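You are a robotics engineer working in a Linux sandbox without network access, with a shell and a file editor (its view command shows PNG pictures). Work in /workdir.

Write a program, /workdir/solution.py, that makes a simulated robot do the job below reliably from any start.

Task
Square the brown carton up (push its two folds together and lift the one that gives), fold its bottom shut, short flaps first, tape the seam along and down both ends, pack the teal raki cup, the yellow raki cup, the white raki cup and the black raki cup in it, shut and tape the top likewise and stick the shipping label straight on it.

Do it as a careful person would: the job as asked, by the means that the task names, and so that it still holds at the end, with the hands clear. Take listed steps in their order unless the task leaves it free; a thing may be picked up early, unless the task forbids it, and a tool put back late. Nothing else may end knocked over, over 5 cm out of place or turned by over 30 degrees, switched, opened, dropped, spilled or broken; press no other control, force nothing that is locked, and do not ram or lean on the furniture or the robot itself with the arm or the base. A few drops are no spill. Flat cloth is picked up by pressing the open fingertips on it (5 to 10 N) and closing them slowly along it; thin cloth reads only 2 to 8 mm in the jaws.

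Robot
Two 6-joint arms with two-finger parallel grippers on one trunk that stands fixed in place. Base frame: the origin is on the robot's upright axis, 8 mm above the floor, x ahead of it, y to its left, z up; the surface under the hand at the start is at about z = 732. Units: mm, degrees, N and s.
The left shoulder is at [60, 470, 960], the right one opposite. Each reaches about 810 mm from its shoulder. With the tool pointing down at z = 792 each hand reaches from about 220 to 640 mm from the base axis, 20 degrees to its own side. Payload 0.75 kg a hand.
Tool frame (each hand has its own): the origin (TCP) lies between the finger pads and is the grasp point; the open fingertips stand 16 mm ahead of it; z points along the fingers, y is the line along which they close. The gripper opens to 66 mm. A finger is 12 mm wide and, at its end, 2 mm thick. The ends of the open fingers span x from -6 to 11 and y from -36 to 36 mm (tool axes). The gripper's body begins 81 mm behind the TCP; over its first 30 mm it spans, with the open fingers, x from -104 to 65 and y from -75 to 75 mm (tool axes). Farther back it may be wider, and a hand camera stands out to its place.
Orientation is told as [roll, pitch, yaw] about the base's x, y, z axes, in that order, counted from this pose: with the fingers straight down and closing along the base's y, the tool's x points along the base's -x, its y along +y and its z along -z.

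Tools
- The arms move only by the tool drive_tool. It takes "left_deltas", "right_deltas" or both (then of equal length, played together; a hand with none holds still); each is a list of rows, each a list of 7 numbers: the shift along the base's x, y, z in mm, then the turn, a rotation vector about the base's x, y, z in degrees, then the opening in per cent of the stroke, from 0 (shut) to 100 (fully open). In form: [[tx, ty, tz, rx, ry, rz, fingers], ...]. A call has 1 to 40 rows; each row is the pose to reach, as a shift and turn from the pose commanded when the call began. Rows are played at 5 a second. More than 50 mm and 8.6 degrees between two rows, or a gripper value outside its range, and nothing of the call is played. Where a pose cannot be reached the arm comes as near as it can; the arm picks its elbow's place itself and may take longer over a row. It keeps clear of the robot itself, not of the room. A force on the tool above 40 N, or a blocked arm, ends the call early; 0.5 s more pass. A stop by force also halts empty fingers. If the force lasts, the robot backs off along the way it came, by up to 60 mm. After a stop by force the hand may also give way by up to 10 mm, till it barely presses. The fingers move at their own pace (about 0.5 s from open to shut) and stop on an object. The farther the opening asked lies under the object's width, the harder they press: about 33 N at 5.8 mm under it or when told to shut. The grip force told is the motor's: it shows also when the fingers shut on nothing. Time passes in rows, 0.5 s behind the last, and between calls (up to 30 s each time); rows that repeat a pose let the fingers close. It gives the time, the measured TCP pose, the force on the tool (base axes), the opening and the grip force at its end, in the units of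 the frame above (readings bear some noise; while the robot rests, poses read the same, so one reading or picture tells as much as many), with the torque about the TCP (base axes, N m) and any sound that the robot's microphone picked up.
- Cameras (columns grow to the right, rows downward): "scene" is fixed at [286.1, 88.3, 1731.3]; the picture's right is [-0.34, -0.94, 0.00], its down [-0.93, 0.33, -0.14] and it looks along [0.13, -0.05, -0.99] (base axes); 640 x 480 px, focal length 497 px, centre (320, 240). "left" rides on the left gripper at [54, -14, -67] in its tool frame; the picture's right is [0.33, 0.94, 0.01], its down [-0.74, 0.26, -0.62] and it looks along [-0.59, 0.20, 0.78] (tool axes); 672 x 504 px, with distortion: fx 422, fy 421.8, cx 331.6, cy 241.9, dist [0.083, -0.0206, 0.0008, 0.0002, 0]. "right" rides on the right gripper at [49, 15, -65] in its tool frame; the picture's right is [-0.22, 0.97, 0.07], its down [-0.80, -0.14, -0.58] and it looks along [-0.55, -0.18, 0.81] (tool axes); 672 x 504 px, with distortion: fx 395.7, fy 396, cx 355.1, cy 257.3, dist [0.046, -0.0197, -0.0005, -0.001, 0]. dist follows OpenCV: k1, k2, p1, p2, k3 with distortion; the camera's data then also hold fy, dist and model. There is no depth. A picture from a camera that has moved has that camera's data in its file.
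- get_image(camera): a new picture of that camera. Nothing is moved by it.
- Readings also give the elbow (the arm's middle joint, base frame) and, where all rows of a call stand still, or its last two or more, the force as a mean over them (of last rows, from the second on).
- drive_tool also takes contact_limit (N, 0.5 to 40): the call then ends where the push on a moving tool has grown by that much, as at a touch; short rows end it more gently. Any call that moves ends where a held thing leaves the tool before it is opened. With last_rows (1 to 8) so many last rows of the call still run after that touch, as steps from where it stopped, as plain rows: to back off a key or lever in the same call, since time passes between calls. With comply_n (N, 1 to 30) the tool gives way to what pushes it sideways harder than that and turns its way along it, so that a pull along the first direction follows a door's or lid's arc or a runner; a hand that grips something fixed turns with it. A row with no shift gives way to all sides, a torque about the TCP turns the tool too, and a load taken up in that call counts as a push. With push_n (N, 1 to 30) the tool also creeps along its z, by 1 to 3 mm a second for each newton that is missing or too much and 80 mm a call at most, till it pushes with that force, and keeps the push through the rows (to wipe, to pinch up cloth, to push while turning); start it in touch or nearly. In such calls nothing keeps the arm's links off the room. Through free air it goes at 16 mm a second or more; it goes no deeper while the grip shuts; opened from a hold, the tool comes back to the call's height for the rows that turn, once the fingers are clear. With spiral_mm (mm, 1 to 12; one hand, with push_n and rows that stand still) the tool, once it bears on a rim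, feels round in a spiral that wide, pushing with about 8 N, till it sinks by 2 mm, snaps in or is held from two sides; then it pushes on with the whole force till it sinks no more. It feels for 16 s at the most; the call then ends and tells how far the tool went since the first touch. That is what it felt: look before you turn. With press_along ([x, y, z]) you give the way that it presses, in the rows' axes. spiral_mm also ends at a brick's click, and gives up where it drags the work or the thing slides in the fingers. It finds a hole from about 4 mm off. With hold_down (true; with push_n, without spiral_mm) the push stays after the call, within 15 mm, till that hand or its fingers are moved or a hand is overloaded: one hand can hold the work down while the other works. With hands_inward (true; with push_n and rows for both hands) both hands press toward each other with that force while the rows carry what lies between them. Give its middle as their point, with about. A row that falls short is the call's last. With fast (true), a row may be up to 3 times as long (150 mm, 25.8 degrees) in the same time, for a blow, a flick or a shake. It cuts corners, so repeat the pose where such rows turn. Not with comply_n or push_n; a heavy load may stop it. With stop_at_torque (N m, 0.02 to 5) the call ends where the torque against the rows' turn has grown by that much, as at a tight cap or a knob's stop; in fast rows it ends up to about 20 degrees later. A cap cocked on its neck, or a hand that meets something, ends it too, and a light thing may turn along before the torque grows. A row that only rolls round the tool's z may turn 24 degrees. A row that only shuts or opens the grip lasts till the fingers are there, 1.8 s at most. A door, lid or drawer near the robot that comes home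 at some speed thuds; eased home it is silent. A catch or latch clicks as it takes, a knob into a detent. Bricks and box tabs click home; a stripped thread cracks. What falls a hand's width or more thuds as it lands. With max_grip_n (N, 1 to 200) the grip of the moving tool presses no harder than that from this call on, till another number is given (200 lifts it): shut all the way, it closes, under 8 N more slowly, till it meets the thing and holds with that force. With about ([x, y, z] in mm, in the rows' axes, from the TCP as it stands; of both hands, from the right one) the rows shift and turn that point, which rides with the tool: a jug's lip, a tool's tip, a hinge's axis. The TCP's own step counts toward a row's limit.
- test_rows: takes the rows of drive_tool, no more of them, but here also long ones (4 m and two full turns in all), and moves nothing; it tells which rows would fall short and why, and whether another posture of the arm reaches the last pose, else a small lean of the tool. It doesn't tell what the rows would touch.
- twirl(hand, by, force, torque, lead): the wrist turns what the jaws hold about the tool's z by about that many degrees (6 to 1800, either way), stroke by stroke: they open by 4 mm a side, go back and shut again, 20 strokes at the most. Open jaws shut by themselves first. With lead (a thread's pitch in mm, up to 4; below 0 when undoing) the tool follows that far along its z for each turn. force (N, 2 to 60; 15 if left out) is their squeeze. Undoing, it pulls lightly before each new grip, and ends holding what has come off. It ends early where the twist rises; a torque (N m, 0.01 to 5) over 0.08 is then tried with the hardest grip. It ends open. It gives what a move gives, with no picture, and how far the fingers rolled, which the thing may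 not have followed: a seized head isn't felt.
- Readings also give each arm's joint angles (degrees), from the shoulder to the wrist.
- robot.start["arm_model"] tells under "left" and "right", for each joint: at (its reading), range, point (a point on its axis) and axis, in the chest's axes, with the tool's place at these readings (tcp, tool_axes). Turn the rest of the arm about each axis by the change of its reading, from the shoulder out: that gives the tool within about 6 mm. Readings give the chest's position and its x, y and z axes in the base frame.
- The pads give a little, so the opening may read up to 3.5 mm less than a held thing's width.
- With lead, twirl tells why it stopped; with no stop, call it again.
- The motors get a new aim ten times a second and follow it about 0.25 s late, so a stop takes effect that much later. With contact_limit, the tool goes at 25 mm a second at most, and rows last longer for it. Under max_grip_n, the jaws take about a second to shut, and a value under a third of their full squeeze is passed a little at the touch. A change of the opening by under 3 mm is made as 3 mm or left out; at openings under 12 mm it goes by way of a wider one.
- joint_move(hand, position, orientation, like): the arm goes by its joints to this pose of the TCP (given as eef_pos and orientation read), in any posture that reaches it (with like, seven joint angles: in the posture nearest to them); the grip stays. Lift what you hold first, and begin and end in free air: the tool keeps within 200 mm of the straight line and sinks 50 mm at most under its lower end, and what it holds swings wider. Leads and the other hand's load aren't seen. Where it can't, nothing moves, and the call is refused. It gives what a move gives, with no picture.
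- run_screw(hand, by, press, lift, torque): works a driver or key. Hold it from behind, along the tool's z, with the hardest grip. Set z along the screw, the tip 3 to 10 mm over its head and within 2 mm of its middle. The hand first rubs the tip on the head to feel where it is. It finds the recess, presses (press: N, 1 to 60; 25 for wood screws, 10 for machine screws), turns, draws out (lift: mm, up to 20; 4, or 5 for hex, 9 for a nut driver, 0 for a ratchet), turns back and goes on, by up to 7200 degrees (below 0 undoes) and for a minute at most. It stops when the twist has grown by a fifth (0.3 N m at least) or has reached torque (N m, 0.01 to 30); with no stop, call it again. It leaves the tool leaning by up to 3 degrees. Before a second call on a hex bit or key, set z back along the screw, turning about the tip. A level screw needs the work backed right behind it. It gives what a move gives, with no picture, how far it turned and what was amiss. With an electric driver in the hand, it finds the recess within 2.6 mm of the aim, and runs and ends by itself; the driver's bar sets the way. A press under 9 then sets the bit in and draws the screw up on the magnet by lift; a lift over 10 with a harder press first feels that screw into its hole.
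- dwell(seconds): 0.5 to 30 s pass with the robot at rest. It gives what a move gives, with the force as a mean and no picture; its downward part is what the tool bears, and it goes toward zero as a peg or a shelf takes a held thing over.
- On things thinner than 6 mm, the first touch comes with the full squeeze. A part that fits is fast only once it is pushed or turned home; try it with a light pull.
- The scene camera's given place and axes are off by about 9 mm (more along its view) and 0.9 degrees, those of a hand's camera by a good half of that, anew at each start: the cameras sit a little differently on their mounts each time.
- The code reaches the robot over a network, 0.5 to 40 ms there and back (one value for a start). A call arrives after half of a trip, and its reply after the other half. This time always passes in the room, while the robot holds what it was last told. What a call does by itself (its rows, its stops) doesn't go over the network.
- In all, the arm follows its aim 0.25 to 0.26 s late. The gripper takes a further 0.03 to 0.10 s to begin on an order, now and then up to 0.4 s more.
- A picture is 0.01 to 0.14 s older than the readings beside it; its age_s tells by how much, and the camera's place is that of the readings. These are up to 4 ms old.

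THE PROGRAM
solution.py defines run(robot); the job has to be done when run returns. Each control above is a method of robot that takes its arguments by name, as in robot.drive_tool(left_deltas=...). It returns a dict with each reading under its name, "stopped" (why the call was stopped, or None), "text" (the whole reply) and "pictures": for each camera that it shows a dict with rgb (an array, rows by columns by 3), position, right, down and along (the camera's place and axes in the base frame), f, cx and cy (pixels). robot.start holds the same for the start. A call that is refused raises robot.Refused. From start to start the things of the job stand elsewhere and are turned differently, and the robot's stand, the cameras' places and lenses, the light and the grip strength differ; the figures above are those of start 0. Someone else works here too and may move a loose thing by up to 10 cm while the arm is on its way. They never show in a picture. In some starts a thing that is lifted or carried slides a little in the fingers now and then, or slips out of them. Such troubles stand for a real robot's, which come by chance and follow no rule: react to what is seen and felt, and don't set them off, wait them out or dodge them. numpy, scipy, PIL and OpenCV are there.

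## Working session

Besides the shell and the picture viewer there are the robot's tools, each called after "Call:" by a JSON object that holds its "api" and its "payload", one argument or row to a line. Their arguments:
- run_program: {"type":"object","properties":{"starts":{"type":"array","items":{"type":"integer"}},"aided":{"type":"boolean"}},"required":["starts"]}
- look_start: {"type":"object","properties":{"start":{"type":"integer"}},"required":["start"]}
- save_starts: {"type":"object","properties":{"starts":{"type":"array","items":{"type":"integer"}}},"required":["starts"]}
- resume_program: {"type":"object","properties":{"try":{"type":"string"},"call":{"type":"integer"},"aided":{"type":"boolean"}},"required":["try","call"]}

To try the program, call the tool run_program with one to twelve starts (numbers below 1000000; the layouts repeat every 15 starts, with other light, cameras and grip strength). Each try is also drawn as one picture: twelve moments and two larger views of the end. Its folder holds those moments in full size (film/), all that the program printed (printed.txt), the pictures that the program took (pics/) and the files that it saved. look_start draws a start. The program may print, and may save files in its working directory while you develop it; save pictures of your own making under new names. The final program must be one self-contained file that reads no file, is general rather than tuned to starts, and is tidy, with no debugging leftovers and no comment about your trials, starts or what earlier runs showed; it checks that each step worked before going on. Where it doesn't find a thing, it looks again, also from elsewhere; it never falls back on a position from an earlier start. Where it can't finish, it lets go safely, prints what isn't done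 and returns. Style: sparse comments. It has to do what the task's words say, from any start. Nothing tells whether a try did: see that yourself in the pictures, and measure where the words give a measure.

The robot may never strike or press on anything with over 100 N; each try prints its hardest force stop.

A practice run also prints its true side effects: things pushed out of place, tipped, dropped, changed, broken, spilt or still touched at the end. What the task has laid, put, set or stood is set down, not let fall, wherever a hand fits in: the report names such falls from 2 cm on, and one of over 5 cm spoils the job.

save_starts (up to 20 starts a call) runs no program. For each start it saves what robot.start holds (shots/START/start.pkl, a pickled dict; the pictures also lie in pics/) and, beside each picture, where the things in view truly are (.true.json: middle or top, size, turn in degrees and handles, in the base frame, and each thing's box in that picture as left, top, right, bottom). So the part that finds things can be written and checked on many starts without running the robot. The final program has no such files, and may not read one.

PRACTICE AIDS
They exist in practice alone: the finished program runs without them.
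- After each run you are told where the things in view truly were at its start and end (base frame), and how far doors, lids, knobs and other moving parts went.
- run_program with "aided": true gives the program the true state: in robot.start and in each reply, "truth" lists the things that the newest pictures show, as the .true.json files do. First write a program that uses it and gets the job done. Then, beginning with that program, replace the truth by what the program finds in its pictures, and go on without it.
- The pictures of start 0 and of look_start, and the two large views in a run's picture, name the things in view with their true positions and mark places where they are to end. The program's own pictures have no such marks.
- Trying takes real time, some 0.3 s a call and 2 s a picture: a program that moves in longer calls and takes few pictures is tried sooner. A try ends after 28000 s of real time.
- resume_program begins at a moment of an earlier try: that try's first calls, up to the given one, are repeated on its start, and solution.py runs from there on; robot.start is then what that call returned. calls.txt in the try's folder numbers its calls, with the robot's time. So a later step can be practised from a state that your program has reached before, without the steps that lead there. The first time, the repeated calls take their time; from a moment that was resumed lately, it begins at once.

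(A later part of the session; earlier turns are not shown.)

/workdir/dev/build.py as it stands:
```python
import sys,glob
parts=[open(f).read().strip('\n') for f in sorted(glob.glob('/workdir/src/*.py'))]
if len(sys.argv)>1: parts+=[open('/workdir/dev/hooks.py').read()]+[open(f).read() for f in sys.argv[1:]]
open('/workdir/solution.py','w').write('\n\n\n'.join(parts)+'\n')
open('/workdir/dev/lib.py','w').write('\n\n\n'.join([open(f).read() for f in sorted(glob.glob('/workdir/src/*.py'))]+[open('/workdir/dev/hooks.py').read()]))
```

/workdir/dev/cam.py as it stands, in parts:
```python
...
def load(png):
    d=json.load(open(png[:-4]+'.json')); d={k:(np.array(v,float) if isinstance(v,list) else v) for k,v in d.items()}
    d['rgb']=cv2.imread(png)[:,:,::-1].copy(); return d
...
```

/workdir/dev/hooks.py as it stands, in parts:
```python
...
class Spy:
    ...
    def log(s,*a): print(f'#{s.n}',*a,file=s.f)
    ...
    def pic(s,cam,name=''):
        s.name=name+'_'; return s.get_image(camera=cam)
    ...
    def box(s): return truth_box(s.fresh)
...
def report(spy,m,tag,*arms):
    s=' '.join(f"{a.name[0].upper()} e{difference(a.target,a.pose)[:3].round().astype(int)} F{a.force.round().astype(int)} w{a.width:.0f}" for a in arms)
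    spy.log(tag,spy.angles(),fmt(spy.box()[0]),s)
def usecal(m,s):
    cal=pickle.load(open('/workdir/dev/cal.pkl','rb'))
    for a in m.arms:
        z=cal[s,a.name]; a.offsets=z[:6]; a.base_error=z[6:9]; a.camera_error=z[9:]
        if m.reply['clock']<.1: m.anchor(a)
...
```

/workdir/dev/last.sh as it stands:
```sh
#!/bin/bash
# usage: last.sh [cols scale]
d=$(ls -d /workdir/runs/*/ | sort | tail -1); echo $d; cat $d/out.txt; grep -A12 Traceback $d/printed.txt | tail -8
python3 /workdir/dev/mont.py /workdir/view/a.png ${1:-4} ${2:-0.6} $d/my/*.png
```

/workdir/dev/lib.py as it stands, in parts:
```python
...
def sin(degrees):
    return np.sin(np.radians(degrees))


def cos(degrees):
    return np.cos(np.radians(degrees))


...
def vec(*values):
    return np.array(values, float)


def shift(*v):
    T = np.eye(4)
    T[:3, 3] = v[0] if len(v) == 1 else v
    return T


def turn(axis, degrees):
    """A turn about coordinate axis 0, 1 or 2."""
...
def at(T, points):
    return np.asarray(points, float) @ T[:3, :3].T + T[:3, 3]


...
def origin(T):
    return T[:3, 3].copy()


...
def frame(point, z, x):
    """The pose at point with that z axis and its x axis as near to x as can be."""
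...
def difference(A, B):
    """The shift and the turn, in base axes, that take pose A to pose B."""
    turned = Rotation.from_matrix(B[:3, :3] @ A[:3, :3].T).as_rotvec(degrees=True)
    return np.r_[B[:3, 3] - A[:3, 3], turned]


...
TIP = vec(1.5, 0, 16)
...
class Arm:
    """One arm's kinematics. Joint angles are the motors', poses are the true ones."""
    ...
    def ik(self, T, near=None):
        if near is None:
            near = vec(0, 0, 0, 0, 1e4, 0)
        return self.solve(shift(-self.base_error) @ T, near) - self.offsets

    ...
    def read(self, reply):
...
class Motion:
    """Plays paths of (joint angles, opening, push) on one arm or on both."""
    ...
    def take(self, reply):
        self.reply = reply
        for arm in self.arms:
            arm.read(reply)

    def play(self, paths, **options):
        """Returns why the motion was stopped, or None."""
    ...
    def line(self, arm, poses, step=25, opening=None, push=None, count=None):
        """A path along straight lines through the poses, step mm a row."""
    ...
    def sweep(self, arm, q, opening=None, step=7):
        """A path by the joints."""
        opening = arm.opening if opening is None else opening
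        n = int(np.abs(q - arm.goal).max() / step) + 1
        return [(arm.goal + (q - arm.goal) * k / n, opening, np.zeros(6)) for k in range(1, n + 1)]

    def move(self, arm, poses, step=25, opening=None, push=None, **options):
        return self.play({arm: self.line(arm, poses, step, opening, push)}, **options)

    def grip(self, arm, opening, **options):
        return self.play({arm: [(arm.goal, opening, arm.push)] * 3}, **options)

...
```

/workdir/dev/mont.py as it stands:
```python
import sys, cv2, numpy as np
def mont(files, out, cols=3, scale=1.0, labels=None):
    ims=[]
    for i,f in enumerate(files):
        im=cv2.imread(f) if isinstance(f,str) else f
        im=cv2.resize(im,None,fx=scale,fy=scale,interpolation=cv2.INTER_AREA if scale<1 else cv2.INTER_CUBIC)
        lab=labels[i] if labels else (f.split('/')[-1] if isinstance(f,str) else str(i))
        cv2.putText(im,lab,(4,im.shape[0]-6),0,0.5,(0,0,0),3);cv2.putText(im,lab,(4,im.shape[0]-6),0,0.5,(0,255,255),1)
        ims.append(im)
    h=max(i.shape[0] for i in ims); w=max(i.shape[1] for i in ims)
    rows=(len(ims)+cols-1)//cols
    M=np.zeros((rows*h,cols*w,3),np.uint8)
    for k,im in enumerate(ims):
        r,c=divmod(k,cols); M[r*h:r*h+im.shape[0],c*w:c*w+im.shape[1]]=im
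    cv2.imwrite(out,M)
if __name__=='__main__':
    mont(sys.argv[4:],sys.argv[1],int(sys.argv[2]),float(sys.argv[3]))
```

View /workdir/view/a.png

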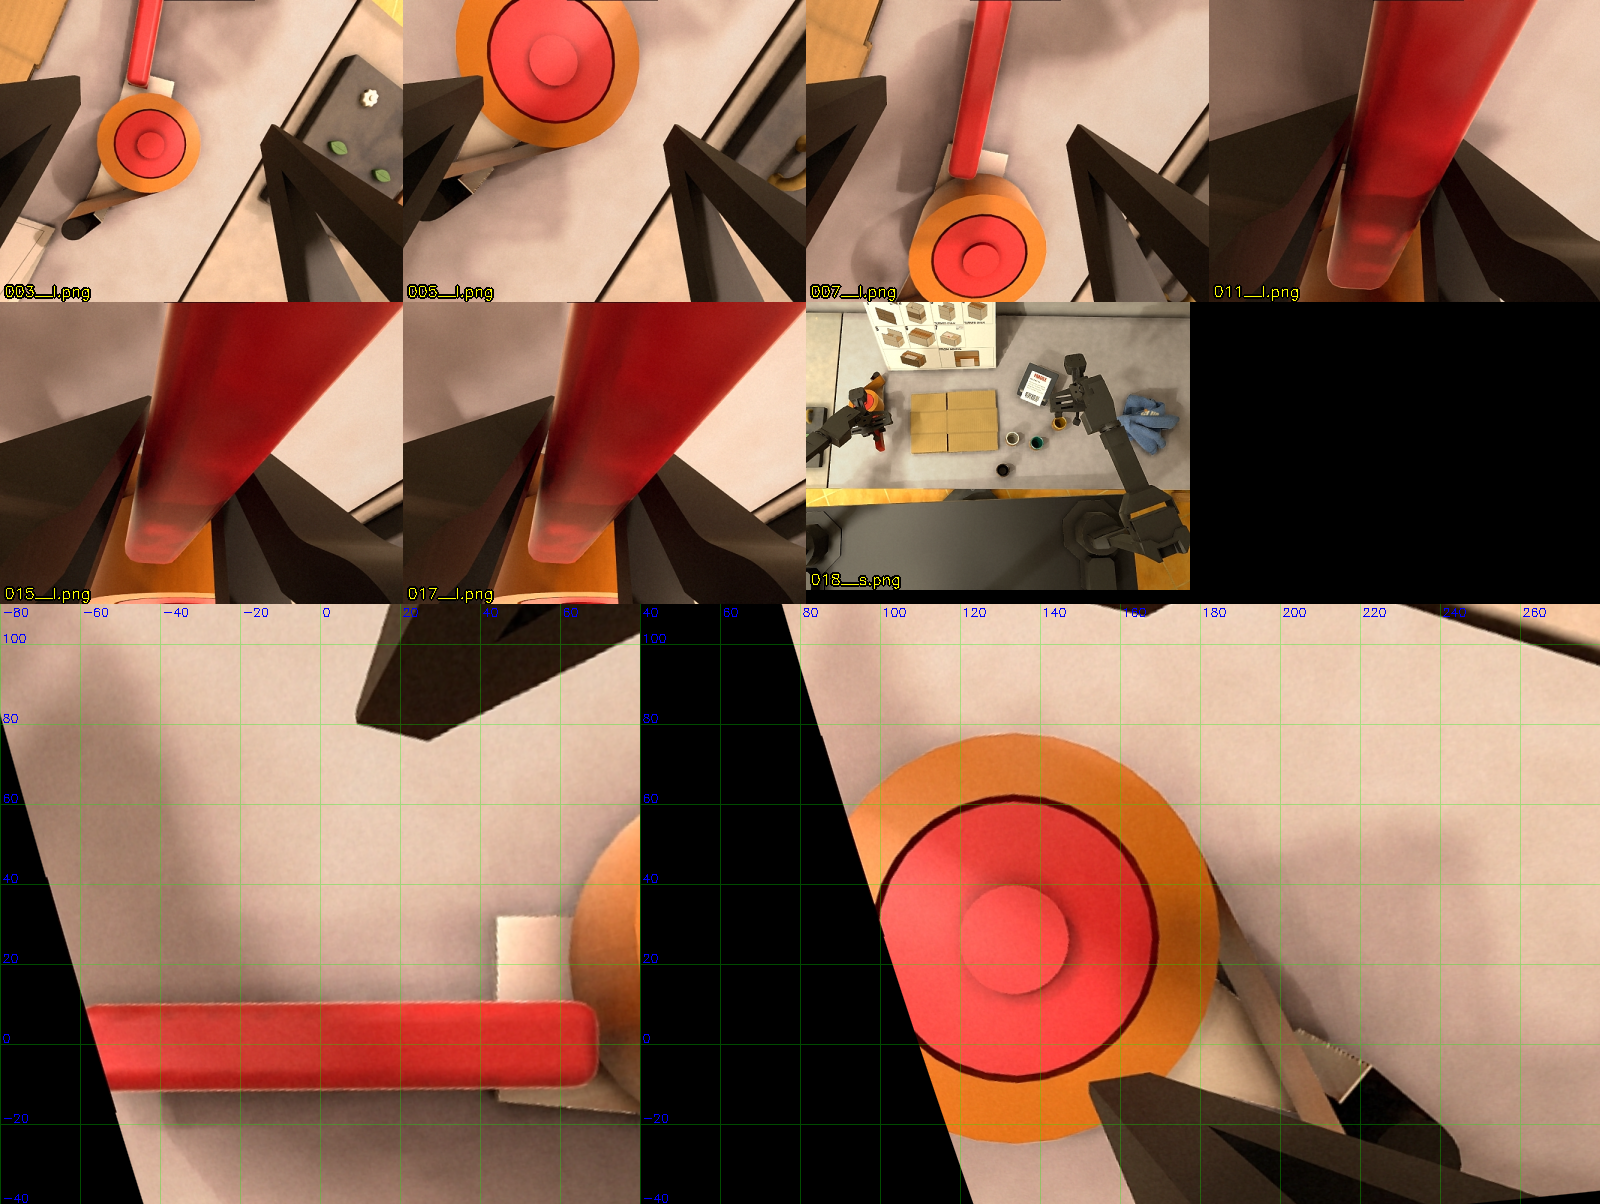

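```bash
cd /workdir
cat > exp/sq.py <<'E'
def poke(C,u,w,side,lean,x,g=66):
    z=vec(-side*sin(lean),0,-cos(lean)); up=vec(-side*cos(lean),0,sin(lean))
    return C@frame(vec(u,0,w)+up*g/2,z,x)@shift(-TIP)
def run(robot):
    spy=Spy(robot); m=Motion(spy); usecal(m,7); L,R=m.arms
    G=shift(500,289,779)@turn(2,14)@shift(-92.7,-17.6,0)
    def gun(tag): g=spy.fresh.get('red tape gun'); spy.log(tag,g and [g[k] for k in('yaw','tilt','foot_top_z','handles')],'e',difference(L.target,L.pose),'F',L.force,spy.last['left_moment'],L.width,spy.last['left_gripper_force'])
    T=G@frame([50,0,0],[cos(57),0,-sin(57)],-X)
    m.play({L:m.sweep(L,L.ik(shift(0,0,70)@T),50)}); m.move(L,T,6); gun('down'); m.grip(L,0); gun('grip')
    for h in (20,60):
        m.move(L,shift(0,0,h)@T,4); gun(f'up{h}')
    spy.pic('left')
    m.move(L,shift(20,105,40)@T,8); gun('over'); m.move(L,shift(20,105,3)@T,4); gun('down'); m.grip(L,50); m.move(L,shift(20,105,100)@T); gun('off')
    C=shift(471.7,71,749.7)@turn(2,-90)
    a=poke(C,-100,2,-1,32,-Y,0); b=poke(C,241,10,1,20,-Y)
    up=shift(0,0,90)
    m.play({L:m.sweep(L,L.ik(up@a),0),R:m.sweep(R,R.ik(up@b),66)}); m.move(L,shift(0,0,12)@a); m.move(L,a,3);  a=poke(C,-96,2,-1,32,-Y,0); m.move(L,a,3)
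    m.move(R,shift(0,0,12)@b); m.move(R,b,3)
    arc=lambda t,lean=20:poke(C,95+140*cos(t),6+140*sin(t),1,lean,-Y)
    m.move(R,arc(2),2)
    def both(t,f,n=6,lean=20):
        p=vec(0,f*cos(t*.42),-f*sin(t*.42))
        m.play({L:m.line(L,a,push=-p*[1,1,0],count=n),R:m.line(R,arc(t,lean),push=p,count=n)}); report(spy,m,f't{t} f{f}',L,R)
    both(2,6); f=6
    while f<14 and spy.box()[1]<3: f+=2; both(7,f)
    both(14,f); both(22,5)
    for t in (30,42,54,66,74): both(t,2.5)
    spy.pic('right');spy.pic('left');spy.pic('scene')
E
python3 dev/build.py exp/sq.py
```

```text
(no output)
```

Call:
{"api": "run_program", "payload": {
  "starts": [7],
  "aided": true
}}

```text
start 7: the program ran to its end; ended at 49 s after 30 calls; force stops 0; side effects: pk carton right is still touched; pk carton back is still touched; pk carton left is still touched; picture: runs/019_start7/film.png
truly, at the start (base frame, mm): brown carton middle [472.0, 71.0, 751.0], turned -90.0 degrees; teal raki cup middle [374.0, -305.0, 774.0], turned -58.0 degrees; brown carton inside top [432.0, 71.0, 823.0], turned -90.0 degrees; yellow raki cup middle [446.0, -394.0, 774.0], turned 70.0 degrees; white raki cup middle [393.0, -216.0, 774.0], turned 126.0 degrees; black raki cup middle [278.0, -176.0, 774.0], turned 14.0 degrees; shipping label middle [570.0, -307.0, 825.0], turned -116.0 degrees; brown carton left bottom flap middle [394.0, 96.0, 758.0], turned to 0.0 degrees (shut 90.0, open 0.0); brown carton front bottom flap middle [390.0, 70.0, 751.0], turned to 0.0 degrees (shut 90.0, open 0.0); brown carton back bottom flap middle [391.0, -69.0, 760.0], turned to 0.0 degrees (shut 90.0, open 0.0); brown carton left wall middle [472.0, 96.0, 758.0], turned to 2.0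 degrees (shut 90.0, open 0.0); brown carton back wall middle [473.0, -69.0, 760.0], turned to 178.0 degrees (shut 90.0, open 0.0); label feeder middle [594.0, -319.0, 787.0], turned -116.0 degrees; brown carton right wall middle [473.0, -94.0, 754.0], turned to 2.0 degrees (shut 90.0, open 0.0); brown carton left top flap middle [549.0, 97.0, 758.0], turned to 0.0 degrees (shut 90.0, open 0.0); brown carton front top flap middle [553.0, 71.0, 751.0], turned to 0.0 degrees (shut 90.0, open 0.0)
truly, at the end (base frame, mm): teal raki cup middle [374.0, -305.0, 774.0], turned -58.0 degrees; yellow raki cup middle [446.0, -394.0, 774.0], turned 70.0 degrees; white raki cup middle [393.0, -216.0, 774.0], turned 126.0 degrees; black raki cup middle [278.0, -176.0, 774.0], turned 14.0 degrees; shipping label middle [570.0, -307.0, 825.0], turned -116.0 degrees; brown carton left wall middle [473.0, 148.0, 823.0], turned to 76.0 degrees (shut 90.0, open 0.0); brown carton back wall middle [473.0, 34.0, 892.0], turned to 104.0 degrees (shut 90.0, open 0.0); brown carton right wall middle [472.0, -46.0, 821.0], turned to 76.0 degrees (shut 90.0, open 0.0); brown carton left bottom flap middle [395.0, 148.0, 823.0], turned to 0.0 degrees (shut 90.0, open 0.0); brown carton left top flap middle [550.0, 148.0, 823.0], turned to 0.0 degrees (shut 90.0, open 0.0); brown carton back bottom flap middle [391.0, 34.0, 892.0], turned to 0.0 degrees (shut 90.0, open 0.0); brown carton back top flap middle [554.0, 34.0, 892.0], turned to 0.0 degrees (shut 90.0, open 0.0); brown carton right bottom flap middle [395.0, -45.0, 821.0], turned to -0.0 degrees (shut 90.0, open 0.0); brown carton right top flap middle [550.0, -46.0, 821.0], turned to -0.0 degrees (shut 90.0, open 0.0); brown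 carton front bottom flap middle [391.0, 69.0, 752.0], turned to 0.0 degrees (shut 90.0, open 0.0); red tape gun middle [521.0, 393.0, 779.0], turned 14.0 degrees
truly, parts that move: brown carton left bottom flap turns from 90 (shut) to 0 (open) degrees: 0 at the start, 0 to 0 on the way, 0 at the end; brown carton front bottom flap turns from 90 (shut) to 0 (open) degrees: 0 at the start, 0 to 0 on the way, 0 at the end; brown carton back bottom flap turns from 90 (shut) to 0 (open) degrees: 0 at the start, 0 to 0 on the way, 0 at the end; brown carton left wall turns from 90 (shut) to 0 (open) degrees: 2 at the start, 2 to 76 on the way, 76 at the end; brown carton back wall turns from 90 (shut) to 0 (open) degrees: 178 at the start, 104 to 178 on the way, 104 at the end; brown carton right wall turns from 90 (shut) to 0 (open) degrees: 2 at the start, 2 to 76 on the way, 76 at the end; brown carton left top flap turns from 90 (shut) to 0 (open) degrees: 0 at the start, 0 to 0 on the way, 0 at the end; brown carton front top flap turns from 90 (shut) to 0 (open) degrees: 0 at the start, 0 to 0 on the way, 0 at the end
```

```bash
cd /workdir && dev/last.sh 4 0.7 | sed 's/ bot LRFB.*top.\{16\}//'
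```

```text
/workdir/runs/019_start7/
#3 down [14.0, 0, [750.0, 808.0], [[414.0, 249.0, 779.0]]] e [-2.6  1.2 -2.2  0.2  0.5  0.1] F [-1.4 -0.5  1.1] [0.03, 0.0, 0.0] 49.9 0.1
#4 grip [14.0, 0, [750.0, 808.0], [[414.0, 252.0, 779.0]]] e [-2.4  1.1 -2.6  0.3  0.5  0. ] F [-2.5  0.6  1.3] [-0.01, 0.05, 0.11] 21.8 23.3
#5 up20 [14.0, 5, [749.0, 834.0], [[415.0, 251.0, 800.0]]] e [-2.6  1.3 -5.6  0.2  0.6  0.2] F [ 2.  -2.2 -5.3] [-0.19, 0.17, -0.02] 21.8 22.8
#6 up60 [15.0, 8, [778.0, 877.0], [[415.0, 253.0, 840.0]]] e [-3.7  3.2 -7.6  0.7  1.   0.6] F [ 0.   0.2 -6.2] [-0.21, 0.22, 0.0] 21.8 23.1
#8 over [14.0, 8, [759.0, 857.0], [[434.0, 356.0, 821.0]]] e [-3.9  1.1 -7.  -0.   1.1  0.1] F [ 2.7 -1.6 -5.6] [-0.17, 0.29, 0.03] 21.8 23.1
#9 down [14.0, 1, [748.0, 815.0], [[435.0, 356.0, 784.0]]] e [-1.4 -0.2 -1.6 -0.4  0.1 -0. ] F [-0.2  0.2 -0.6] [-0.09, -0.22, 0.07] 21.8 23.2
#11 off [14.0, 0, [750.0, 808.0], [[435.0, 354.0, 779.0]]] e [ 0.1  1.5 -1.2  0.2  0.1  0.1] F [-0.3 -0.2 -1. ] [-0.01, 0.03, 0.02] 49.8 0.1
#19 t2 f6 wall   2   2 178 [472  71 750][  0   0 -90] L e[-1 -1 -1] F[-1  8  2] w0 R e[-3  0 -3] F[-2 -9  2] w66
#20 t7 f8 wall   6   6 174 [471  71 750][  0   0 -90] L e[-2 -1 -2] F[-2 12  1] w0 R e[-5  0 -6] F[  0 -11  -2] w66
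#21 t14 f8 wall  13  13 167 [471  71 750][  0   0 -90] L e[-2 -1 -2] F[-1 12  1] w0 R e[-5  0 -5] F[  0 -12  -1] w66
#22 t22 f5 wall  13  13 167 [473  71 756][  0  -4 -90] L e[-1 -1 -1] F[0 8 1] w0 R e[-1 -4 -4] F[ 0 -9  0] w66
#23 t30 f2.5 wall  10  10 170 [474  72 763][  0  -8 -89] L e[-1 -1 -2] F[-2  8  1] w0 R e[ 4 -9 -3] F[ 0 -6  0] w66
#24 t42 f2.5 wall  10  10 170 [476  75 770][  0 -12 -88] L e[-1  2 -2] F[-4  8  2] w0 R e[ 10 -18  -3] F[ -2 -11   1] w66
#25 t54 f2.5 wall  53  53 127 [473  72 751][  0   0 -90] L e[-1  2 -2] F[-2  6  1] w0 R e[-1 -1 -3] F[-3 -5  0] w66
#26 t66 f2.5 wall  66  66 114 [473  72 750][  0   0 -90] L e[-1  2 -2] F[-1  5  0] w0 R e[-2  0 -3] F[-4 -5  1] w66
#27 t74 f2.5 wall  76  76 104 [472  69 751][  0   0 -90] L e[-1 -1 -2] F[-1  3  0] w0 R e[-3  1 -2] F[-3 -5  1] w66
```

```bash
cd /workdir && python3 - <<'E'
s=open('exp/sq.py').read()
s=s[:s.index("    both(14,f)")]
s+='''    both(14,f); both(22,8); both(30,6);both(42,4); both(56,2.5); both(72,2)
    both(72,0)
    for t in (64,56,48,40,32):
        m.move(R,shift(0,-2,0)@arc(t),4); report(spy,m,f'back{t}',L,R)
    m.take(spy.dwell(seconds=10)); report(spy,m,'dwell')
    both(42,2); both(56,2.5); both(72,2)
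    m.move(L,shift(0,20,0)@a,4);m.move(L,shift(0,90,130)@a); report(spy,m,'Lout',R)
    for t in (80,90,100,110,120,130):
        m.move(R,arc(t,20+(t-72)*.3),4,push=[0,1,-3]); report(spy,m,f'on{t}',R)
    spy.pic('right');spy.pic('left');spy.pic('scene')
    for t in (120,110,100,90,80,70):
        m.move(R,shift(0,0,4)@arc(t,35),4); report(spy,m,f'back{t}',R)
    m.take(spy.dwell(seconds=10)); report(spy,m,'dwell')
    m.take(spy.dwell(seconds=30)); report(spy,m,'dwell')
    spy.pic('right');spy.pic('left');spy.pic('scene')
'''
open('exp/sq.py','w').write(s)
E
python3 dev/build.py exp/sq.py
```

```text
(no output)
```

Call:
{"api": "run_program", "payload": {
  "starts": [7],
  "aided": true
}}

```text
start 7: the program ran to its end; ended at 139 s after 58 calls; force stops 0; side effects: none; picture: runs/020_start7/film.png
truly, at the start (base frame, mm): brown carton middle [472.0, 71.0, 751.0], turned -90.0 degrees; teal raki cup middle [374.0, -305.0, 774.0], turned -58.0 degrees; brown carton inside top [432.0, 71.0, 823.0], turned -90.0 degrees; yellow raki cup middle [446.0, -394.0, 774.0], turned 70.0 degrees; white raki cup middle [393.0, -216.0, 774.0], turned 126.0 degrees; black raki cup middle [278.0, -176.0, 774.0], turned 14.0 degrees; shipping label middle [570.0, -307.0, 825.0], turned -116.0 degrees; brown carton left bottom flap middle [394.0, 96.0, 758.0], turned to 0.0 degrees (shut 90.0, open 0.0); brown carton front bottom flap middle [390.0, 70.0, 751.0], turned to 0.0 degrees (shut 90.0, open 0.0); brown carton back bottom flap middle [391.0, -69.0, 760.0], turned to 0.0 degrees (shut 90.0, open 0.0); brown carton left wall middle [472.0, 96.0, 758.0], turned to 2.0 degrees (shut 90.0, open 0.0); brown carton back wall middle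 [473.0, -69.0, 760.0], turned to 178.0 degrees (shut 90.0, open 0.0); label feeder middle [594.0, -319.0, 787.0], turned -116.0 degrees; brown carton right wall middle [473.0, -94.0, 754.0], turned to 2.0 degrees (shut 90.0, open 0.0); brown carton left top flap middle [549.0, 97.0, 758.0], turned to 0.0 degrees (shut 90.0, open 0.0); brown carton front top flap middle [553.0, 71.0, 751.0], turned to 0.0 degrees (shut 90.0, open 0.0)
truly, at the end (base frame, mm): brown carton middle [473.0, 64.0, 751.0], turned -89.0 degrees; teal raki cup middle [374.0, -305.0, 774.0], turned -58.0 degrees; brown carton inside top [433.0, 63.0, 823.0], turned -89.0 degrees; yellow raki cup middle [446.0, -394.0, 774.0], turned 70.0 degrees; white raki cup middle [393.0, -216.0, 774.0], turned 126.0 degrees; black raki cup middle [278.0, -176.0, 774.0], turned 14.0 degrees; shipping label middle [570.0, -307.0, 825.0], turned -116.0 degrees; brown carton back wall middle [474.0, -61.0, 819.0], turned to 152.9 degrees (shut 90.0, open 0.0); brown carton back bottom flap middle [393.0, -62.0, 819.0], turned to 0.0 degrees (shut 90.0, open 0.0); brown carton back top flap middle [556.0, -60.0, 819.0], turned to 0.0 degrees (shut 90.0, open 0.0); brown carton right bottom flap middle [397.0, -95.0, 783.0], turned to -0.0 degrees (shut 90.0, open 0.0); red tape gun middle [521.0, 394.0, 779.0], turned 15.0 degrees; brown carton left wall middle [473.0, 97.0, 787.0], turned to 27.1 degrees (shut 90.0, open 0.0); brown carton left top flap middle [550.0, 98.0, 787.0], turned to 0.0 degrees (shut 90.0, open 0.0); brown carton left bottom flap middle [395.0, 96.0, 787.0], turned to 0.0 degrees (shut 90.0, open 0.0); brown carton front bottom flap middle [392.0, 63.0, 751.0], turned to -0.0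 degrees (shut 90.0, open 0.0)
truly, parts that move: brown carton left bottom flap turns from 90 (shut) to 0 (open) degrees: 0 at the start, 0 to 0 on the way, 0 at the end; brown carton front bottom flap turns from 90 (shut) to 0 (open) degrees: 0 at the start, 0 to 0 on the way, -0 at the end; brown carton back bottom flap turns from 90 (shut) to 0 (open) degrees: 0 at the start, 0 to 0 on the way, 0 at the end; brown carton left wall turns from 90 (shut) to 0 (open) degrees: 2 at the start, 2 to 73.2 on the way, 27.1 at the end; brown carton back wall turns from 90 (shut) to 0 (open) degrees: 178 at the start, 106.8 to 178 on the way, 152.9 at the end; brown carton right wall turns from 90 (shut) to 0 (open) degrees: 2 at the start, 2 to 73.2 on the way, 27.1 at the end; brown carton left top flap turns from 90 (shut) to 0 (open) degrees: 0 at the start, 0 to 0 on the way, 0 at the end; brown carton front top flap turns from 90 (shut) to 0 (open) degrees: 0 at the start, 0 to 0 on the way, 0 at the end
```

```bash
cd /workdir && dev/last.sh 4 0.6 | sed 's/ bot LRFB.*top.\{16\}//' | tail -n +9
```

```text
#19 t2 f6 wall   2   2 178 [471  71 750][  0   0 -90] L e[-2 -1 -1] F[-1  9  2] w0 R e[-3  1 -3] F[ -2 -10   2] w66
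#20 t7 f8 wall   6   6 174 [471  71 750][  0   0 -90] L e[-2 -1 -1] F[-1 12  1] w0 R e[-5  1 -5] F[ -1 -11  -2] w66
#21 t14 f8 wall  13  13 167 [471  71 750][  0   0 -90] L e[-2 -1 -2] F[-1 12  2] w0 R e[-5  0 -4] F[ -1 -12  -1] w66
#22 t22 f8 wall  22  22 158 [471  71 750][  0   0 -90] L e[-2 -1 -2] F[-1 12  2] w0 R e[-5  1 -2] F[  0 -11   1] w66
#23 t30 f6 wall  31  31 149 [471  71 750][  0   0 -90] L e[-2 -1 -2] F[-2  9  0] w0 R e[-3  2 -1] F[-1 -7  1] w66
#24 t42 f4 wall  44  44 136 [471  70 750][  0   0 -89] L e[-2 -1 -2] F[-2  6  0] w0 R e[-3  2  0] F[-2 -6  1] w66
#25 t56 f2.5 wall  56  56 124 [473  70 750][  0   0 -89] L e[-1 -1 -2] F[-1  3 -2] w0 R e[-1 -1 -2] F[-2 -6  0] w66
#26 t72 f2 wall  73  73 107 [473  69 751][  0   0 -89] L e[-1 -1 -2] F[0 2 0] w0 R e[-1  0 -2] F[-2 -4  1] w66
#27 t72 f0 wall  73  73 107 [472  69 751][  0   0 -89] L e[-1 -1 -2] F[-2  1  0] w0 R e[-1  0 -2] F[-5 -5 -1] w66
#28 back64 wall  62  62 118 [474  70 752][  0  -1 -88] L e[-1 -1 -2] F[-2  2  1] w0 R e[ 2 -2  0] F[3 2 1] w66
#29 back56 wall  54  54 126 [473  70 752][  0  -1 -89] L e[-1 -1 -2] F[-1  2  1] w0 R e[ 1 -2  0] F[2 2 0] w66
#30 back48 wall  46  46 134 [473  70 752][  0  -1 -89] L e[-1 -1 -2] F[-2  1  0] w0 R e[ 1 -1 -1] F[ 3  2 -1] w66
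#31 back40 wall  28  28 152 [473  70 750][  0   0 -89] L e[-1 -1 -1] F[-1  0  1] w0 R e[0 0 0] F[ 3  2 -1] w66
#32 back32 wall  28  28 152 [473  70 750][  0   0 -89] L e[-1 -1 -1] F[-2  0  1] w0 R e[-1  1  0] F[ 2  2 -1] w66
#33 dwell wall  28  28 152 [473  70 750][  0   0 -89] 
#34 t42 f2 wall  27  27 153 [473  66 750][  0   0 -89] L e[-4 -5 -1] F[-2  2  2] w0 R e[-7  6 -3] F[-2 -3  1] w66
#35 t56 f2.5 wall  27  27 153 [473  64 750][  0   0 -89] L e[-4 -7 -1] F[-2  1  0] w0 R e[-9  8 -3] F[-2 -3  1] w66
#36 t72 f2 wall  27  27 153 [473  64 750][  0   0 -89] L e[-5 -7 -1] F[-2  2  1] w0 R e[-7  5 -2] F[-3 -3 -1] w66
#38 Lout wall  27  27 153 [473  64 750][  0   0 -89] R e[-6  6 -3] F[-3 -4  0] w66
#39 on80 wall  27  27 153 [473  64 750][  0   0 -89] R e[-5  2 -6] F[-4 -3  0] w66
#40 on90 wall  27  27 153 [473  64 750][  0   0 -89] R e[-5  2 -6] F[-2 -3  0] w66
#41 on100 wall  27  27 153 [473  64 750][  0   0 -89] R e[-4  3 -7] F[-4 -4 -1] w66
#42 on110 wall  27  27 153 [473  64 750][  0   0 -89] R e[-6  3 -6] F[-4 -4  0] w66
#43 on120 wall  27  27 153 [473  64 750][  0   0 -89] R e[-5  2 -6] F[-4 -3 -1] w66
#44 on130 wall  27  27 153 [473  64 750][  0   0 -89] R e[-4  3 -6] F[-2 -2  0] w66
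#48 back120 wall   ?  27 153 [473  64 750][  0   0 -89] R e[-1 -1  0] F[ 3  2 -1] w66
#49 back110 wall   ?  27 153 [473  64 750][  0   0 -89] R e[0 1 0] F[4 5 1] w66
#50 back100 wall   ?  27 153 [473  64 750][  0   0 -89] R e[0 1 0] F[4 4 0] w66
#51 back90 wall   ?  27 153 [473  64 750][  0   0 -89] R e[0 1 0] F[4 3 1] w66
#52 back80 wall   ?  27 153 [473  64 750][  0   0 -89] R e[0 1 1] F[3 3 0] w66
#53 back70 wall   ?  27 153 [473  64 750][  0   0 -89] R e[0 1 0] F[3 2 0] w66
#54 dwell wall   ?  27 153 [473  64 750][  0   0 -89] 
#55 dwell wall   ?  27 153 [473  64 750][  0   0 -89] 
```

```bash
cd /workdir && cat >> dev/hooks.py <<'E'
def checkpoint(spy,m,name,**extra):
    os.makedirs('/workdir/dev/ck',exist_ok=True)
    pickle.dump(([a.__dict__ for a in m.arms],extra,spy.n),open(f'/workdir/dev/ck/{name}.pkl','wb')); spy.log('CHECKPOINT',name)
def restore(robot,name):
    spy=Spy(robot); arms,extra,spy.n=pickle.load(open(f'/workdir/dev/ck/{name}.pkl','rb'))
    m=Motion.__new__(Motion); m.robot=spy; m.arms=[Arm.__new__(Arm) for a in arms]; m.left,m.right=m.arms
    for a,d in zip(m.arms,arms): a.__dict__.update(d)
    m.reply=robot.start
    return spy,m,extra
E
python3 - <<'E'
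s=open('exp/sq.py').read()
s=s[:s.index("    both(14,f)")]
s+='''    both(14,f); both(22,8); both(30,6);both(42,4); both(56,2.5); both(72,2,lean=3)
    top=lambda t,h=0:poke(C,95+140*cos(t),7+h+140*sin(t),1,0,-Y)
    m.play({R:m.line(R,top(72),push=[0,1,-5],count=5),L:m.line(L,a,count=5)})
    m.move(L,shift(0,20,0)@a,4);m.move(L,shift(0,160,130)@a); report(spy,m,'Lout',R)
    checkpoint(spy,m,'sq72',C=C)
    for hi,lo in ((115,75),(135,80)):
        for t in np.arange(85,hi+1,10):
            m.move(R,top(t),4,push=[0,1,-5 if t<110 else -2]); report(spy,m,f'on{t}',R)
        for t in np.arange(hi-8,lo,-8):
            m.move(R,top(t,2),4); report(spy,m,f'back{t}',R)
    m.move(R,top(t,20),2); report(spy,m,'free',R)
    m.take(spy.dwell(seconds=30)); report(spy,m,'dwell')
'''
open('exp/sq.py','w').write(s)
E
python3 dev/build.py exp/sq.py
```

```text
(no output)
```

Call:
{"api": "run_program", "payload": {
  "starts": [7],
  "aided": true
}}

```text
start 7: the program ran to its end; ended at 173 s after 52 calls; force stops 0; side effects: none; picture: runs/021_start7/film.png
truly, at the start (base frame, mm): brown carton middle [472.0, 71.0, 751.0], turned -90.0 degrees; teal raki cup middle [374.0, -305.0, 774.0], turned -58.0 degrees; brown carton inside top [432.0, 71.0, 823.0], turned -90.0 degrees; yellow raki cup middle [446.0, -394.0, 774.0], turned 70.0 degrees; white raki cup middle [393.0, -216.0, 774.0], turned 126.0 degrees; black raki cup middle [278.0, -176.0, 774.0], turned 14.0 degrees; shipping label middle [570.0, -307.0, 825.0], turned -116.0 degrees; brown carton left bottom flap middle [394.0, 96.0, 758.0], turned to 0.0 degrees (shut 90.0, open 0.0); brown carton front bottom flap middle [390.0, 70.0, 751.0], turned to 0.0 degrees (shut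 90.0, open 0.0); brown carton back bottom flap middle [391.0, -69.0, 760.0], turned to 0.0 degrees (shut 90.0, open 0.0); brown carton left wall middle [472.0, 96.0, 758.0], turned to 2.0 degrees (shut 90.0, open 0.0); brown carton back wall middle [473.0, -69.0, 760.0], turned to 178.0 degrees (shut 90.0, open 0.0); label feeder middle [594.0, -319.0, 787.0], turned -116.0 degrees; brown carton right wall middle [473.0, -94.0, 754.0], turned to 2.0 degrees (shut 90.0, open 0.0); brown carton left top flap middle [549.0, 97.0, 758.0], turned to 0.0 degrees (shut 90.0, open 0.0); brown carton front top flap middle [553.0, 71.0, 751.0], turned to 0.0 degrees (shut 90.0, open 0.0)
truly, at the end (base frame, mm): teal raki cup middle [374.0, -305.0, 774.0], turned -58.0 degrees; brown carton inside top [432.0, 68.0, 823.0], turned -90.0 degrees; yellow raki cup middle [446.0, -394.0, 774.0], turned 70.0 degrees; white raki cup middle [393.0, -216.0, 774.0], turned 126.0 degrees; black raki cup middle [278.0, -176.0, 774.0], turned 14.0 degrees; shipping label middle [570.0, -307.0, 825.0], turned -116.0 degrees; brown carton back wall middle [472.0, -59.0, 813.0], turned to 155.5 degrees (shut 90.0, open 0.0); brown carton back bottom flap middle [391.0, -59.0, 813.0], turned to 0.0 degrees (shut 90.0, open 0.0); red tape gun middle [518.0, 395.0, 779.0], turned 14.0 degrees; brown carton back top flap middle [553.0, -59.0, 813.0], turned to 0.0 degrees (shut 90.0, open 0.0); brown carton left wall middle [471.0, 100.0, 784.0], turned to 24.5 degrees (shut 90.0, open 0.0); brown carton left bottom flap middle [394.0, 100.0, 784.0], turned to 0.0 degrees (shut 90.0, open 0.0); brown carton front bottom flap middle [390.0, 68.0, 752.0], turned to 0.3 degrees (shut 90.0, open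 0.0); brown carton left top flap middle [549.0, 101.0, 784.0], turned to 0.0 degrees (shut 90.0, open 0.0); brown carton front top flap middle [553.0, 69.0, 751.0], turned to 0.1 degrees (shut 90.0, open 0.0); loop handle middle [507.0, 530.0, 788.0], turned -2.0 degrees
truly, parts that move: brown carton left bottom flap turns from 90 (shut) to 0 (open) degrees: 0 at the start, 0 to 0 on the way, 0 at the end; brown carton front bottom flap turns from 90 (shut) to 0 (open) degrees: 0 at the start, 0 to 0.3 on the way, 0.3 at the end; brown carton back bottom flap turns from 90 (shut) to 0 (open) degrees: 0 at the start, 0 to 0 on the way, 0 at the end; brown carton left wall turns from 90 (shut) to 0 (open) degrees: 2 at the start, 2 to 72.1 on the way, 24.5 at the end; brown carton back wall turns from 90 (shut) to 0 (open) degrees: 178 at the start, 107.9 to 178 on the way, 155.5 at the end; brown carton right wall turns from 90 (shut) to 0 (open) degrees: 2 at the start, 2 to 72.1 on the way, 24.5 at the end; brown carton left top flap turns from 90 (shut) to 0 (open) degrees: 0 at the start, 0 to 0 on the way, 0 at the end; brown carton front top flap turns from 90 (shut) to 0 (open) degrees: 0 at the start, 0 to 0.1 on the way, 0.1 at the end
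```

```bash
cd /workdir && dev/last.sh 4 0.6 2>&1| sed 's/ bot LRFB.*top.\{16\}//' | tail -n +16
```

```text
#26 t56 f2.5 wall  57  57 123 [473  68 750][  0   0 -89] L e[-1 -3 -1] F[ 0  2 -1] w0 R e[ 0 -2 -1] F[-3 -6  1] w66
#27 t72 f2 wall  72  72 108 [472  68 751][  0   0 -89] L e[-2 -2 -2] F[-1  2 -1] w0 R e[ 0 -1 -1] F[-2 -5  2] w66
#30 Lout wall  24  24 156 [471  68 750][  0   0 -90] R e[-6  3 -7] F[-2 -1  0] w66
#30 CHECKPOINT sq72
#31 on85 wall  24  24 156 [471  68 750][  0   0 -90] R e[-4  1 -5] F[ 0 -1  0] w66
#32 on95 wall  24  24 156 [471  68 750][  0   0 -90] R e[ -4   1 -12] F[-1 -3  0] w66
#33 on105 wall  24  24 156 [471  68 750][  0   0 -90] R e[-3  0 -7] F[-1 -2  0] w66
#34 on115 wall  24  24 156 [471  68 750][  0   0 -90] R e[-2  3 -3] F[1 1 1] w66
#35 back107 wall  24  24 156 [471  68 750][  0   0 -90] R e[1 0 2] F[ 0  0 -2] w66
#36 back99 wall  24  24 156 [471  68 750][  0   0 -90] R e[0 0 1] F[ 1  0 -1] w66
#37 back91 wall  24  24 156 [471  68 750][  0   0 -90] R e[ 0 -1  2] F[-1  1 -1] w66
#38 back83 wall  24  24 156 [471  68 750][  0   0 -90] R e[ 1 -1  2] F[ 0  0 -2] w66
#39 on85 wall  24  24 156 [471  68 750][  0   0 -90] R e[-4  2 -6] F[ 0 -1  1] w66
#40 on95 wall  24  24 156 [471  68 750][  0   0 -90] R e[ -4   1 -12] F[-1 -1  0] w66
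#41 on105 wall  24  24 156 [471  68 750][  0   0 -90] R e[ -3   1 -13] F[1 2 1] w66
#42 on115 wall  24  24 156 [471  68 750][  0   0 -90] R e[-1  3 -1] F[0 0 1] w66
#43 on125 wall  24  24 156 [471  68 750][  0   0 -90] R e[-3  2 -3] F[ 0 -1  0] w66
#44 on135 wall  24  24 156 [471  68 750][  0   0 -90] R e[ -3   1 -11] F[2 2 1] w66
#45 back127 wall  24  24 156 [471  68 750][  0   0 -90] R e[0 0 2] F[1 0 0] w66
#46 back119 wall  24  24 156 [471  68 750][  0   0 -90] R e[0 0 3] F[0 0 0] w66
#47 back111 wall  24  24 156 [471  68 750][  0   0 -90] R e[0 0 2] F[ 1  0 -1] w66
#48 back103 wall  24  24 156 [471  68 750][  0   0 -90] R e[1 0 2] F[ 0  1 -2] w66
#49 back95 wall  24  24 156 [471  68 750][  0   0 -90] R e[ 1 -1  3] F[ 0  1 -2] w66
#50 back87 wall  24  24 156 [471  68 750][  0   0 -90] R e[0 0 3] F[ 0 -1 -1] w66
#51 free wall  24  24 156 [471  68 750][  0   0 -90] R e[1 0 3] F[ 0  0 -1] w66
#52 dwell wall  24  24 156 [471  68 750][  0   0 -90] 
```

```bash
cd /workdir && python3 - <<'E'
s=open('exp/sq.py').read()
s=s[:s.index("    both(14,f)")]
s+='''    both(14,f); both(22,8); both(30,6);both(42,4); a=poke(C,-96,2,-1,42,-Y,0); both(56,2.5); both(72,2); both(86,1.5,lean=10)
    def top(t,h=0,lean=0): return C@frame([95+140*cos(t)-64,0,7+h+140*sin(t)],[-sin(lean),0,-cos(lean)],-Y)@shift(-TIP)@shift(0,-33*np.sign(np.cross([0,0,-1],-Y)[0])*-1,0)
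    spy.log(difference(R.target,top(86,0,10)))
    m.play({R:m.line(R,top(86,0,10),push=[0,2,-8],count=5),L:m.line(L,a,count=5)});report(spy,m,'press',R)
    m.move(L,shift(0,20,0)@a,4);m.move(L,shift(0,120,160)@a); report(spy,m,'Lout',R)
    checkpoint(spy,m,'sq72',C=C)
    for hi,lo in ((135,80),):
        for t in np.arange(95,hi+1,10):
            m.move(R,top(t),4,push=[0,1,-8 if t<110 else -3]); report(spy,m,f'on{t}',R)
        for t in np.arange(hi-8,lo,-8):
            m.move(R,top(t,2),4); report(spy,m,f'back{t}',R)
    m.move(R,top(t,20),2); report(spy,m,'free',R)
    m.take(spy.dwell(seconds=30)); report(spy,m,'dwell')
'''
open('exp/sq.py','w').write(s)
E
python3 dev/build.py exp/sq.py; python3 - <<'E'
import sys; sys.path.insert(0,'/workdir'); from solution import *
C=np.eye(4);t=86;h=0;lean=10
print(origin(poke(C,95+140*cos(t),6+140*sin(t),1,lean,-Y)),origin(C@frame([95+140*cos(t)-64,0,7+h+140*sin(t)],[-sin(lean),0,-cos(lean)],-Y)@shift(-TIP)@shift(0,-33*np.sign(np.cross([0,0,-1],-Y)[0])*-1,0)))
E
```

```text
[ 75.    1.5 167.1] [ 76.    1.5 156.7]
```

Call:
{"api": "run_program", "payload": {
  "starts": [7],
  "aided": true
}}

```text
start 7: the program ran to its end; ended at 139 s after 43 calls; force stops 0; side effects: none; picture: runs/022_start7/film.png
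truly, at the start (base frame, mm): brown carton middle [472.0, 71.0, 751.0], turned -90.0 degrees; teal raki cup middle [374.0, -305.0, 774.0], turned -58.0 degrees; brown carton inside top [432.0, 71.0, 823.0], turned -90.0 degrees; yellow raki cup middle [446.0, -394.0, 774.0], turned 70.0 degrees; white raki cup middle [393.0, -216.0, 774.0], turned 126.0 degrees; black raki cup middle [278.0, -176.0, 774.0], turned 14.0 degrees; shipping label middle [570.0, -307.0, 825.0], turned -116.0 degrees; brown carton left bottom flap middle [394.0, 96.0, 758.0], turned to 0.0 degrees (shut 90.0, open 0.0); brown carton front bottom flap middle [390.0, 70.0, 751.0], turned to 0.0 degrees (shut 90.0, open 0.0); brown carton back bottom flap middle [391.0, -69.0, 760.0], turned to 0.0 degrees (shut 90.0, open 0.0); brown carton left wall middle [472.0, 96.0, 758.0], turned to 2.0 degrees (shut 90.0, open 0.0); brown carton back wall middle [473.0, -69.0, 760.0], turned to 178.0 degrees (shut 90.0, open 0.0); label feeder middle [594.0, -319.0, 787.0], turned -116.0 degrees; brown carton right wall middle [473.0, -94.0, 754.0], turned to 2.0 degrees (shut 90.0, open 0.0); brown carton left top flap middle [549.0, 97.0, 758.0], turned to 0.0 degrees (shut 90.0, open 0.0); brown carton front top flap middle [553.0, 71.0, 751.0], turned to 0.0 degrees (shut 90.0, open 0.0)
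truly, at the end (base frame, mm): teal raki cup middle [374.0, -305.0, 774.0], turned -58.0 degrees; brown carton inside top [426.0, 138.0, 823.0], turned -94.0 degrees; yellow raki cup middle [446.0, -394.0, 774.0], turned 70.0 degrees; white raki cup middle [393.0, -216.0, 774.0], turned 126.0 degrees; black raki cup middle [278.0, -176.0, 774.0], turned 14.0 degrees; shipping label middle [570.0, -307.0, 825.0], turned -116.0 degrees; brown carton back wall middle [457.0, 18.0, 832.0], turned to 147.0 degrees (shut 90.0, open 0.0); brown carton back bottom flap middle [376.0, 24.0, 832.0], turned to 0.0 degrees (shut 90.0, open 0.0); brown carton back top flap middle [538.0, 13.0, 832.0], turned to 0.0 degrees (shut 90.0, open 0.0); brown carton right bottom flap middle [377.0, -13.0, 790.0], turned to -0.0 degrees (shut 90.0, open 0.0); brown carton left wall middle [468.0, 173.0, 793.0], turned to 33.0 degrees (shut 90.0, open 0.0); red tape gun middle [519.0, 394.0, 779.0], turned 14.0 degrees; brown carton left bottom flap middle [391.0, 178.0, 793.0], turned to 0.0 degrees (shut 90.0, open 0.0); brown carton left top flap middle [545.0, 167.0, 793.0], turned to 0.0 degrees (shut 90.0, open 0.0); brown carton front bottom flap middle [384.0, 141.0, 752.0], turned to 0.3 degrees (shut 90.0, open 0.0); brown carton front top flap middle [546.0, 130.0, 751.0], turned to 0.1 degrees (shut 90.0, open 0.0)
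truly, parts that move: brown carton left bottom flap turns from 90 (shut) to 0 (open) degrees: 0 at the start, 0 to 0 on the way, 0 at the end; brown carton front bottom flap turns from 90 (shut) to 0 (open) degrees: 0 at the start, 0 to 0.3 on the way, 0.3 at the end; brown carton back bottom flap turns from 90 (shut) to 0 (open) degrees: 0 at the start, 0 to 0 on the way, 0 at the end; brown carton left wall turns from 90 (shut) to 0 (open) degrees: 2 at the start, 2 to 84.4 on the way, 33 at the end; brown carton back wall turns from 90 (shut) to 0 (open) degrees: 178 at the start, 95.6 to 178 on the way, 147 at the end; brown carton right wall turns from 90 (shut) to 0 (open) degrees: 2 at the start, 2 to 84.4 on the way, 33 at the end; brown carton left top flap turns from 90 (shut) to 0 (open) degrees: 0 at the start, 0 to 0 on the way, 0 at the end; brown carton front top flap turns from 90 (shut) to 0 (open) degrees: 0 at the start, 0 to 0.1 on the way, 0.1 at the end
```

```bash
cd /workdir && dev/last.sh 4 0.6 2>/dev/null| sed 's/ bot LRFB.*top.\{16\}//' | tail -n +16
```

```text
#26 t72 f2 wall  72  72 108 [471  71 751][  0   0 -89] L e[-2  0 -2] F[1 2 0] w0 R e[-2  0 -3] F[-4 -5  0] w66
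#27 t86 f1.5 wall  82  82  98 [469  71 751][  0   1 -90] L e[-2  0 -2] F[0 0 2] w0 R e[ 1 -2 -1] F[-2 -3  3] w66
#27 [ 7.2  6.4 -7.8 -0.   0.   0. ]
#28 press wall  84  84  96 [469  71 750][  0   0 -90] R e[-1  2  9] F[-2 -2 15] w66
#30 Lout wall  84  84  96 [469  71 750][  0   0 -90] R e[-1  3  9] F[ 0 -1 15] w66
#30 CHECKPOINT sq72
#31 on95 wall  38  38 142 [465 134 750][  0   0 -94] R e[ -5   1 -13] F[-1 -1  0] w66
#32 on105 wall  38  38 142 [465 134 750][  0   0 -94] R e[ -4   0 -10] F[ 0 -1  1] w66
#33 on115 wall  38  38 142 [465 134 750][  0   0 -94] R e[-4  2 -5] F[0 0 1] w66
#34 on125 wall  38  38 142 [465 134 750][  0   0 -94] R e[-4  2 -5] F[-1  0  1] w66
#35 on135 wall  33  33 147 [465 135 750][  0   0 -94] R e[-3  1 -5] F[ 0 -2  1] w66
#36 back127 wall  33  33 147 [465 135 750][  0   0 -94] R e[0 0 1] F[ 1  1 -2] w66
#37 back119 wall  33  33 147 [465 135 750][  0   0 -94] R e[0 0 1] F[ 0 -1 -2] w66
#38 back111 wall  33  33 147 [465 135 750][  0   0 -94] R e[1 0 5] F[ 1  1 -2] w66
#39 back103 wall  33  33 147 [465 135 750][  0   0 -94] R e[0 1 3] F[-1  1 -1] w66
#40 back95 wall  33  33 147 [465 135 750][  0   0 -94] R e[-1 -1 -1] F[ 0  1 -1] w66
#41 back87 wall  33  33 147 [465 135 750][  0   0 -94] R e[ 0 -1 -1] F[-1  0 -1] w66
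#42 free wall  33  33 147 [465 135 750][  0   0 -94] R e[ 0 -1 -1] F[ 0  0 -1] w66
#43 dwell wall  33  33 147 [465 135 750][  0   0 -94] 
```

```bash
cd /workdir
cat > exp/flap.py <<'E'
def run(robot):
    spy,m,e=restore(robot,'sq72'); L,R=m.arms; C=shift(469,71,749.7)@turn(2,-90)
    def f(phi,r=60,off=0,h=-40):
        p=vec(-96.75+8.5,-41.7,85)+r*vec(sin(phi),-cos(phi),0)+(3+off)*vec(-cos(phi),-sin(phi),0)
        return frame(at(C,p),[cos(h)*cos(15),sin(h)*cos(15),-sin(15)],-Z)@shift(-TIP)
    q=L.ik(shift(0,30,90)@f(0,off=15),vec(0,0,0,0,-60,0)); spy.log(q)
    m.move(L,shift(0,0,60)@L.target)
    m.play({L:m.sweep(L,q)}); m.move(L,f(0,off=15)); report(spy,m,'at',L); spy.pic('left')
    for top,wait in ((30,0),(60,0),(60,0),(60,20),(90,0),(105,0),(105,0)):
        m.move(L,[f(p,h=-40+p*.25) for p in np.arange(0,top+1,7.5)],8); 
        if wait: m.take(spy.dwell(seconds=wait))
        report(spy,m,f'in{top}',L)
        if top==90: spy.pic('left')
        m.move(L,[f(p,h=-40+p*.25) for p in np.arange(top,-10,-7.5)],8); report(spy,m,'out',L)
    spy.pic('left'); spy.pic('scene')
E
python3 dev/build.py exp/flap.py
```

```text
(no output)
```

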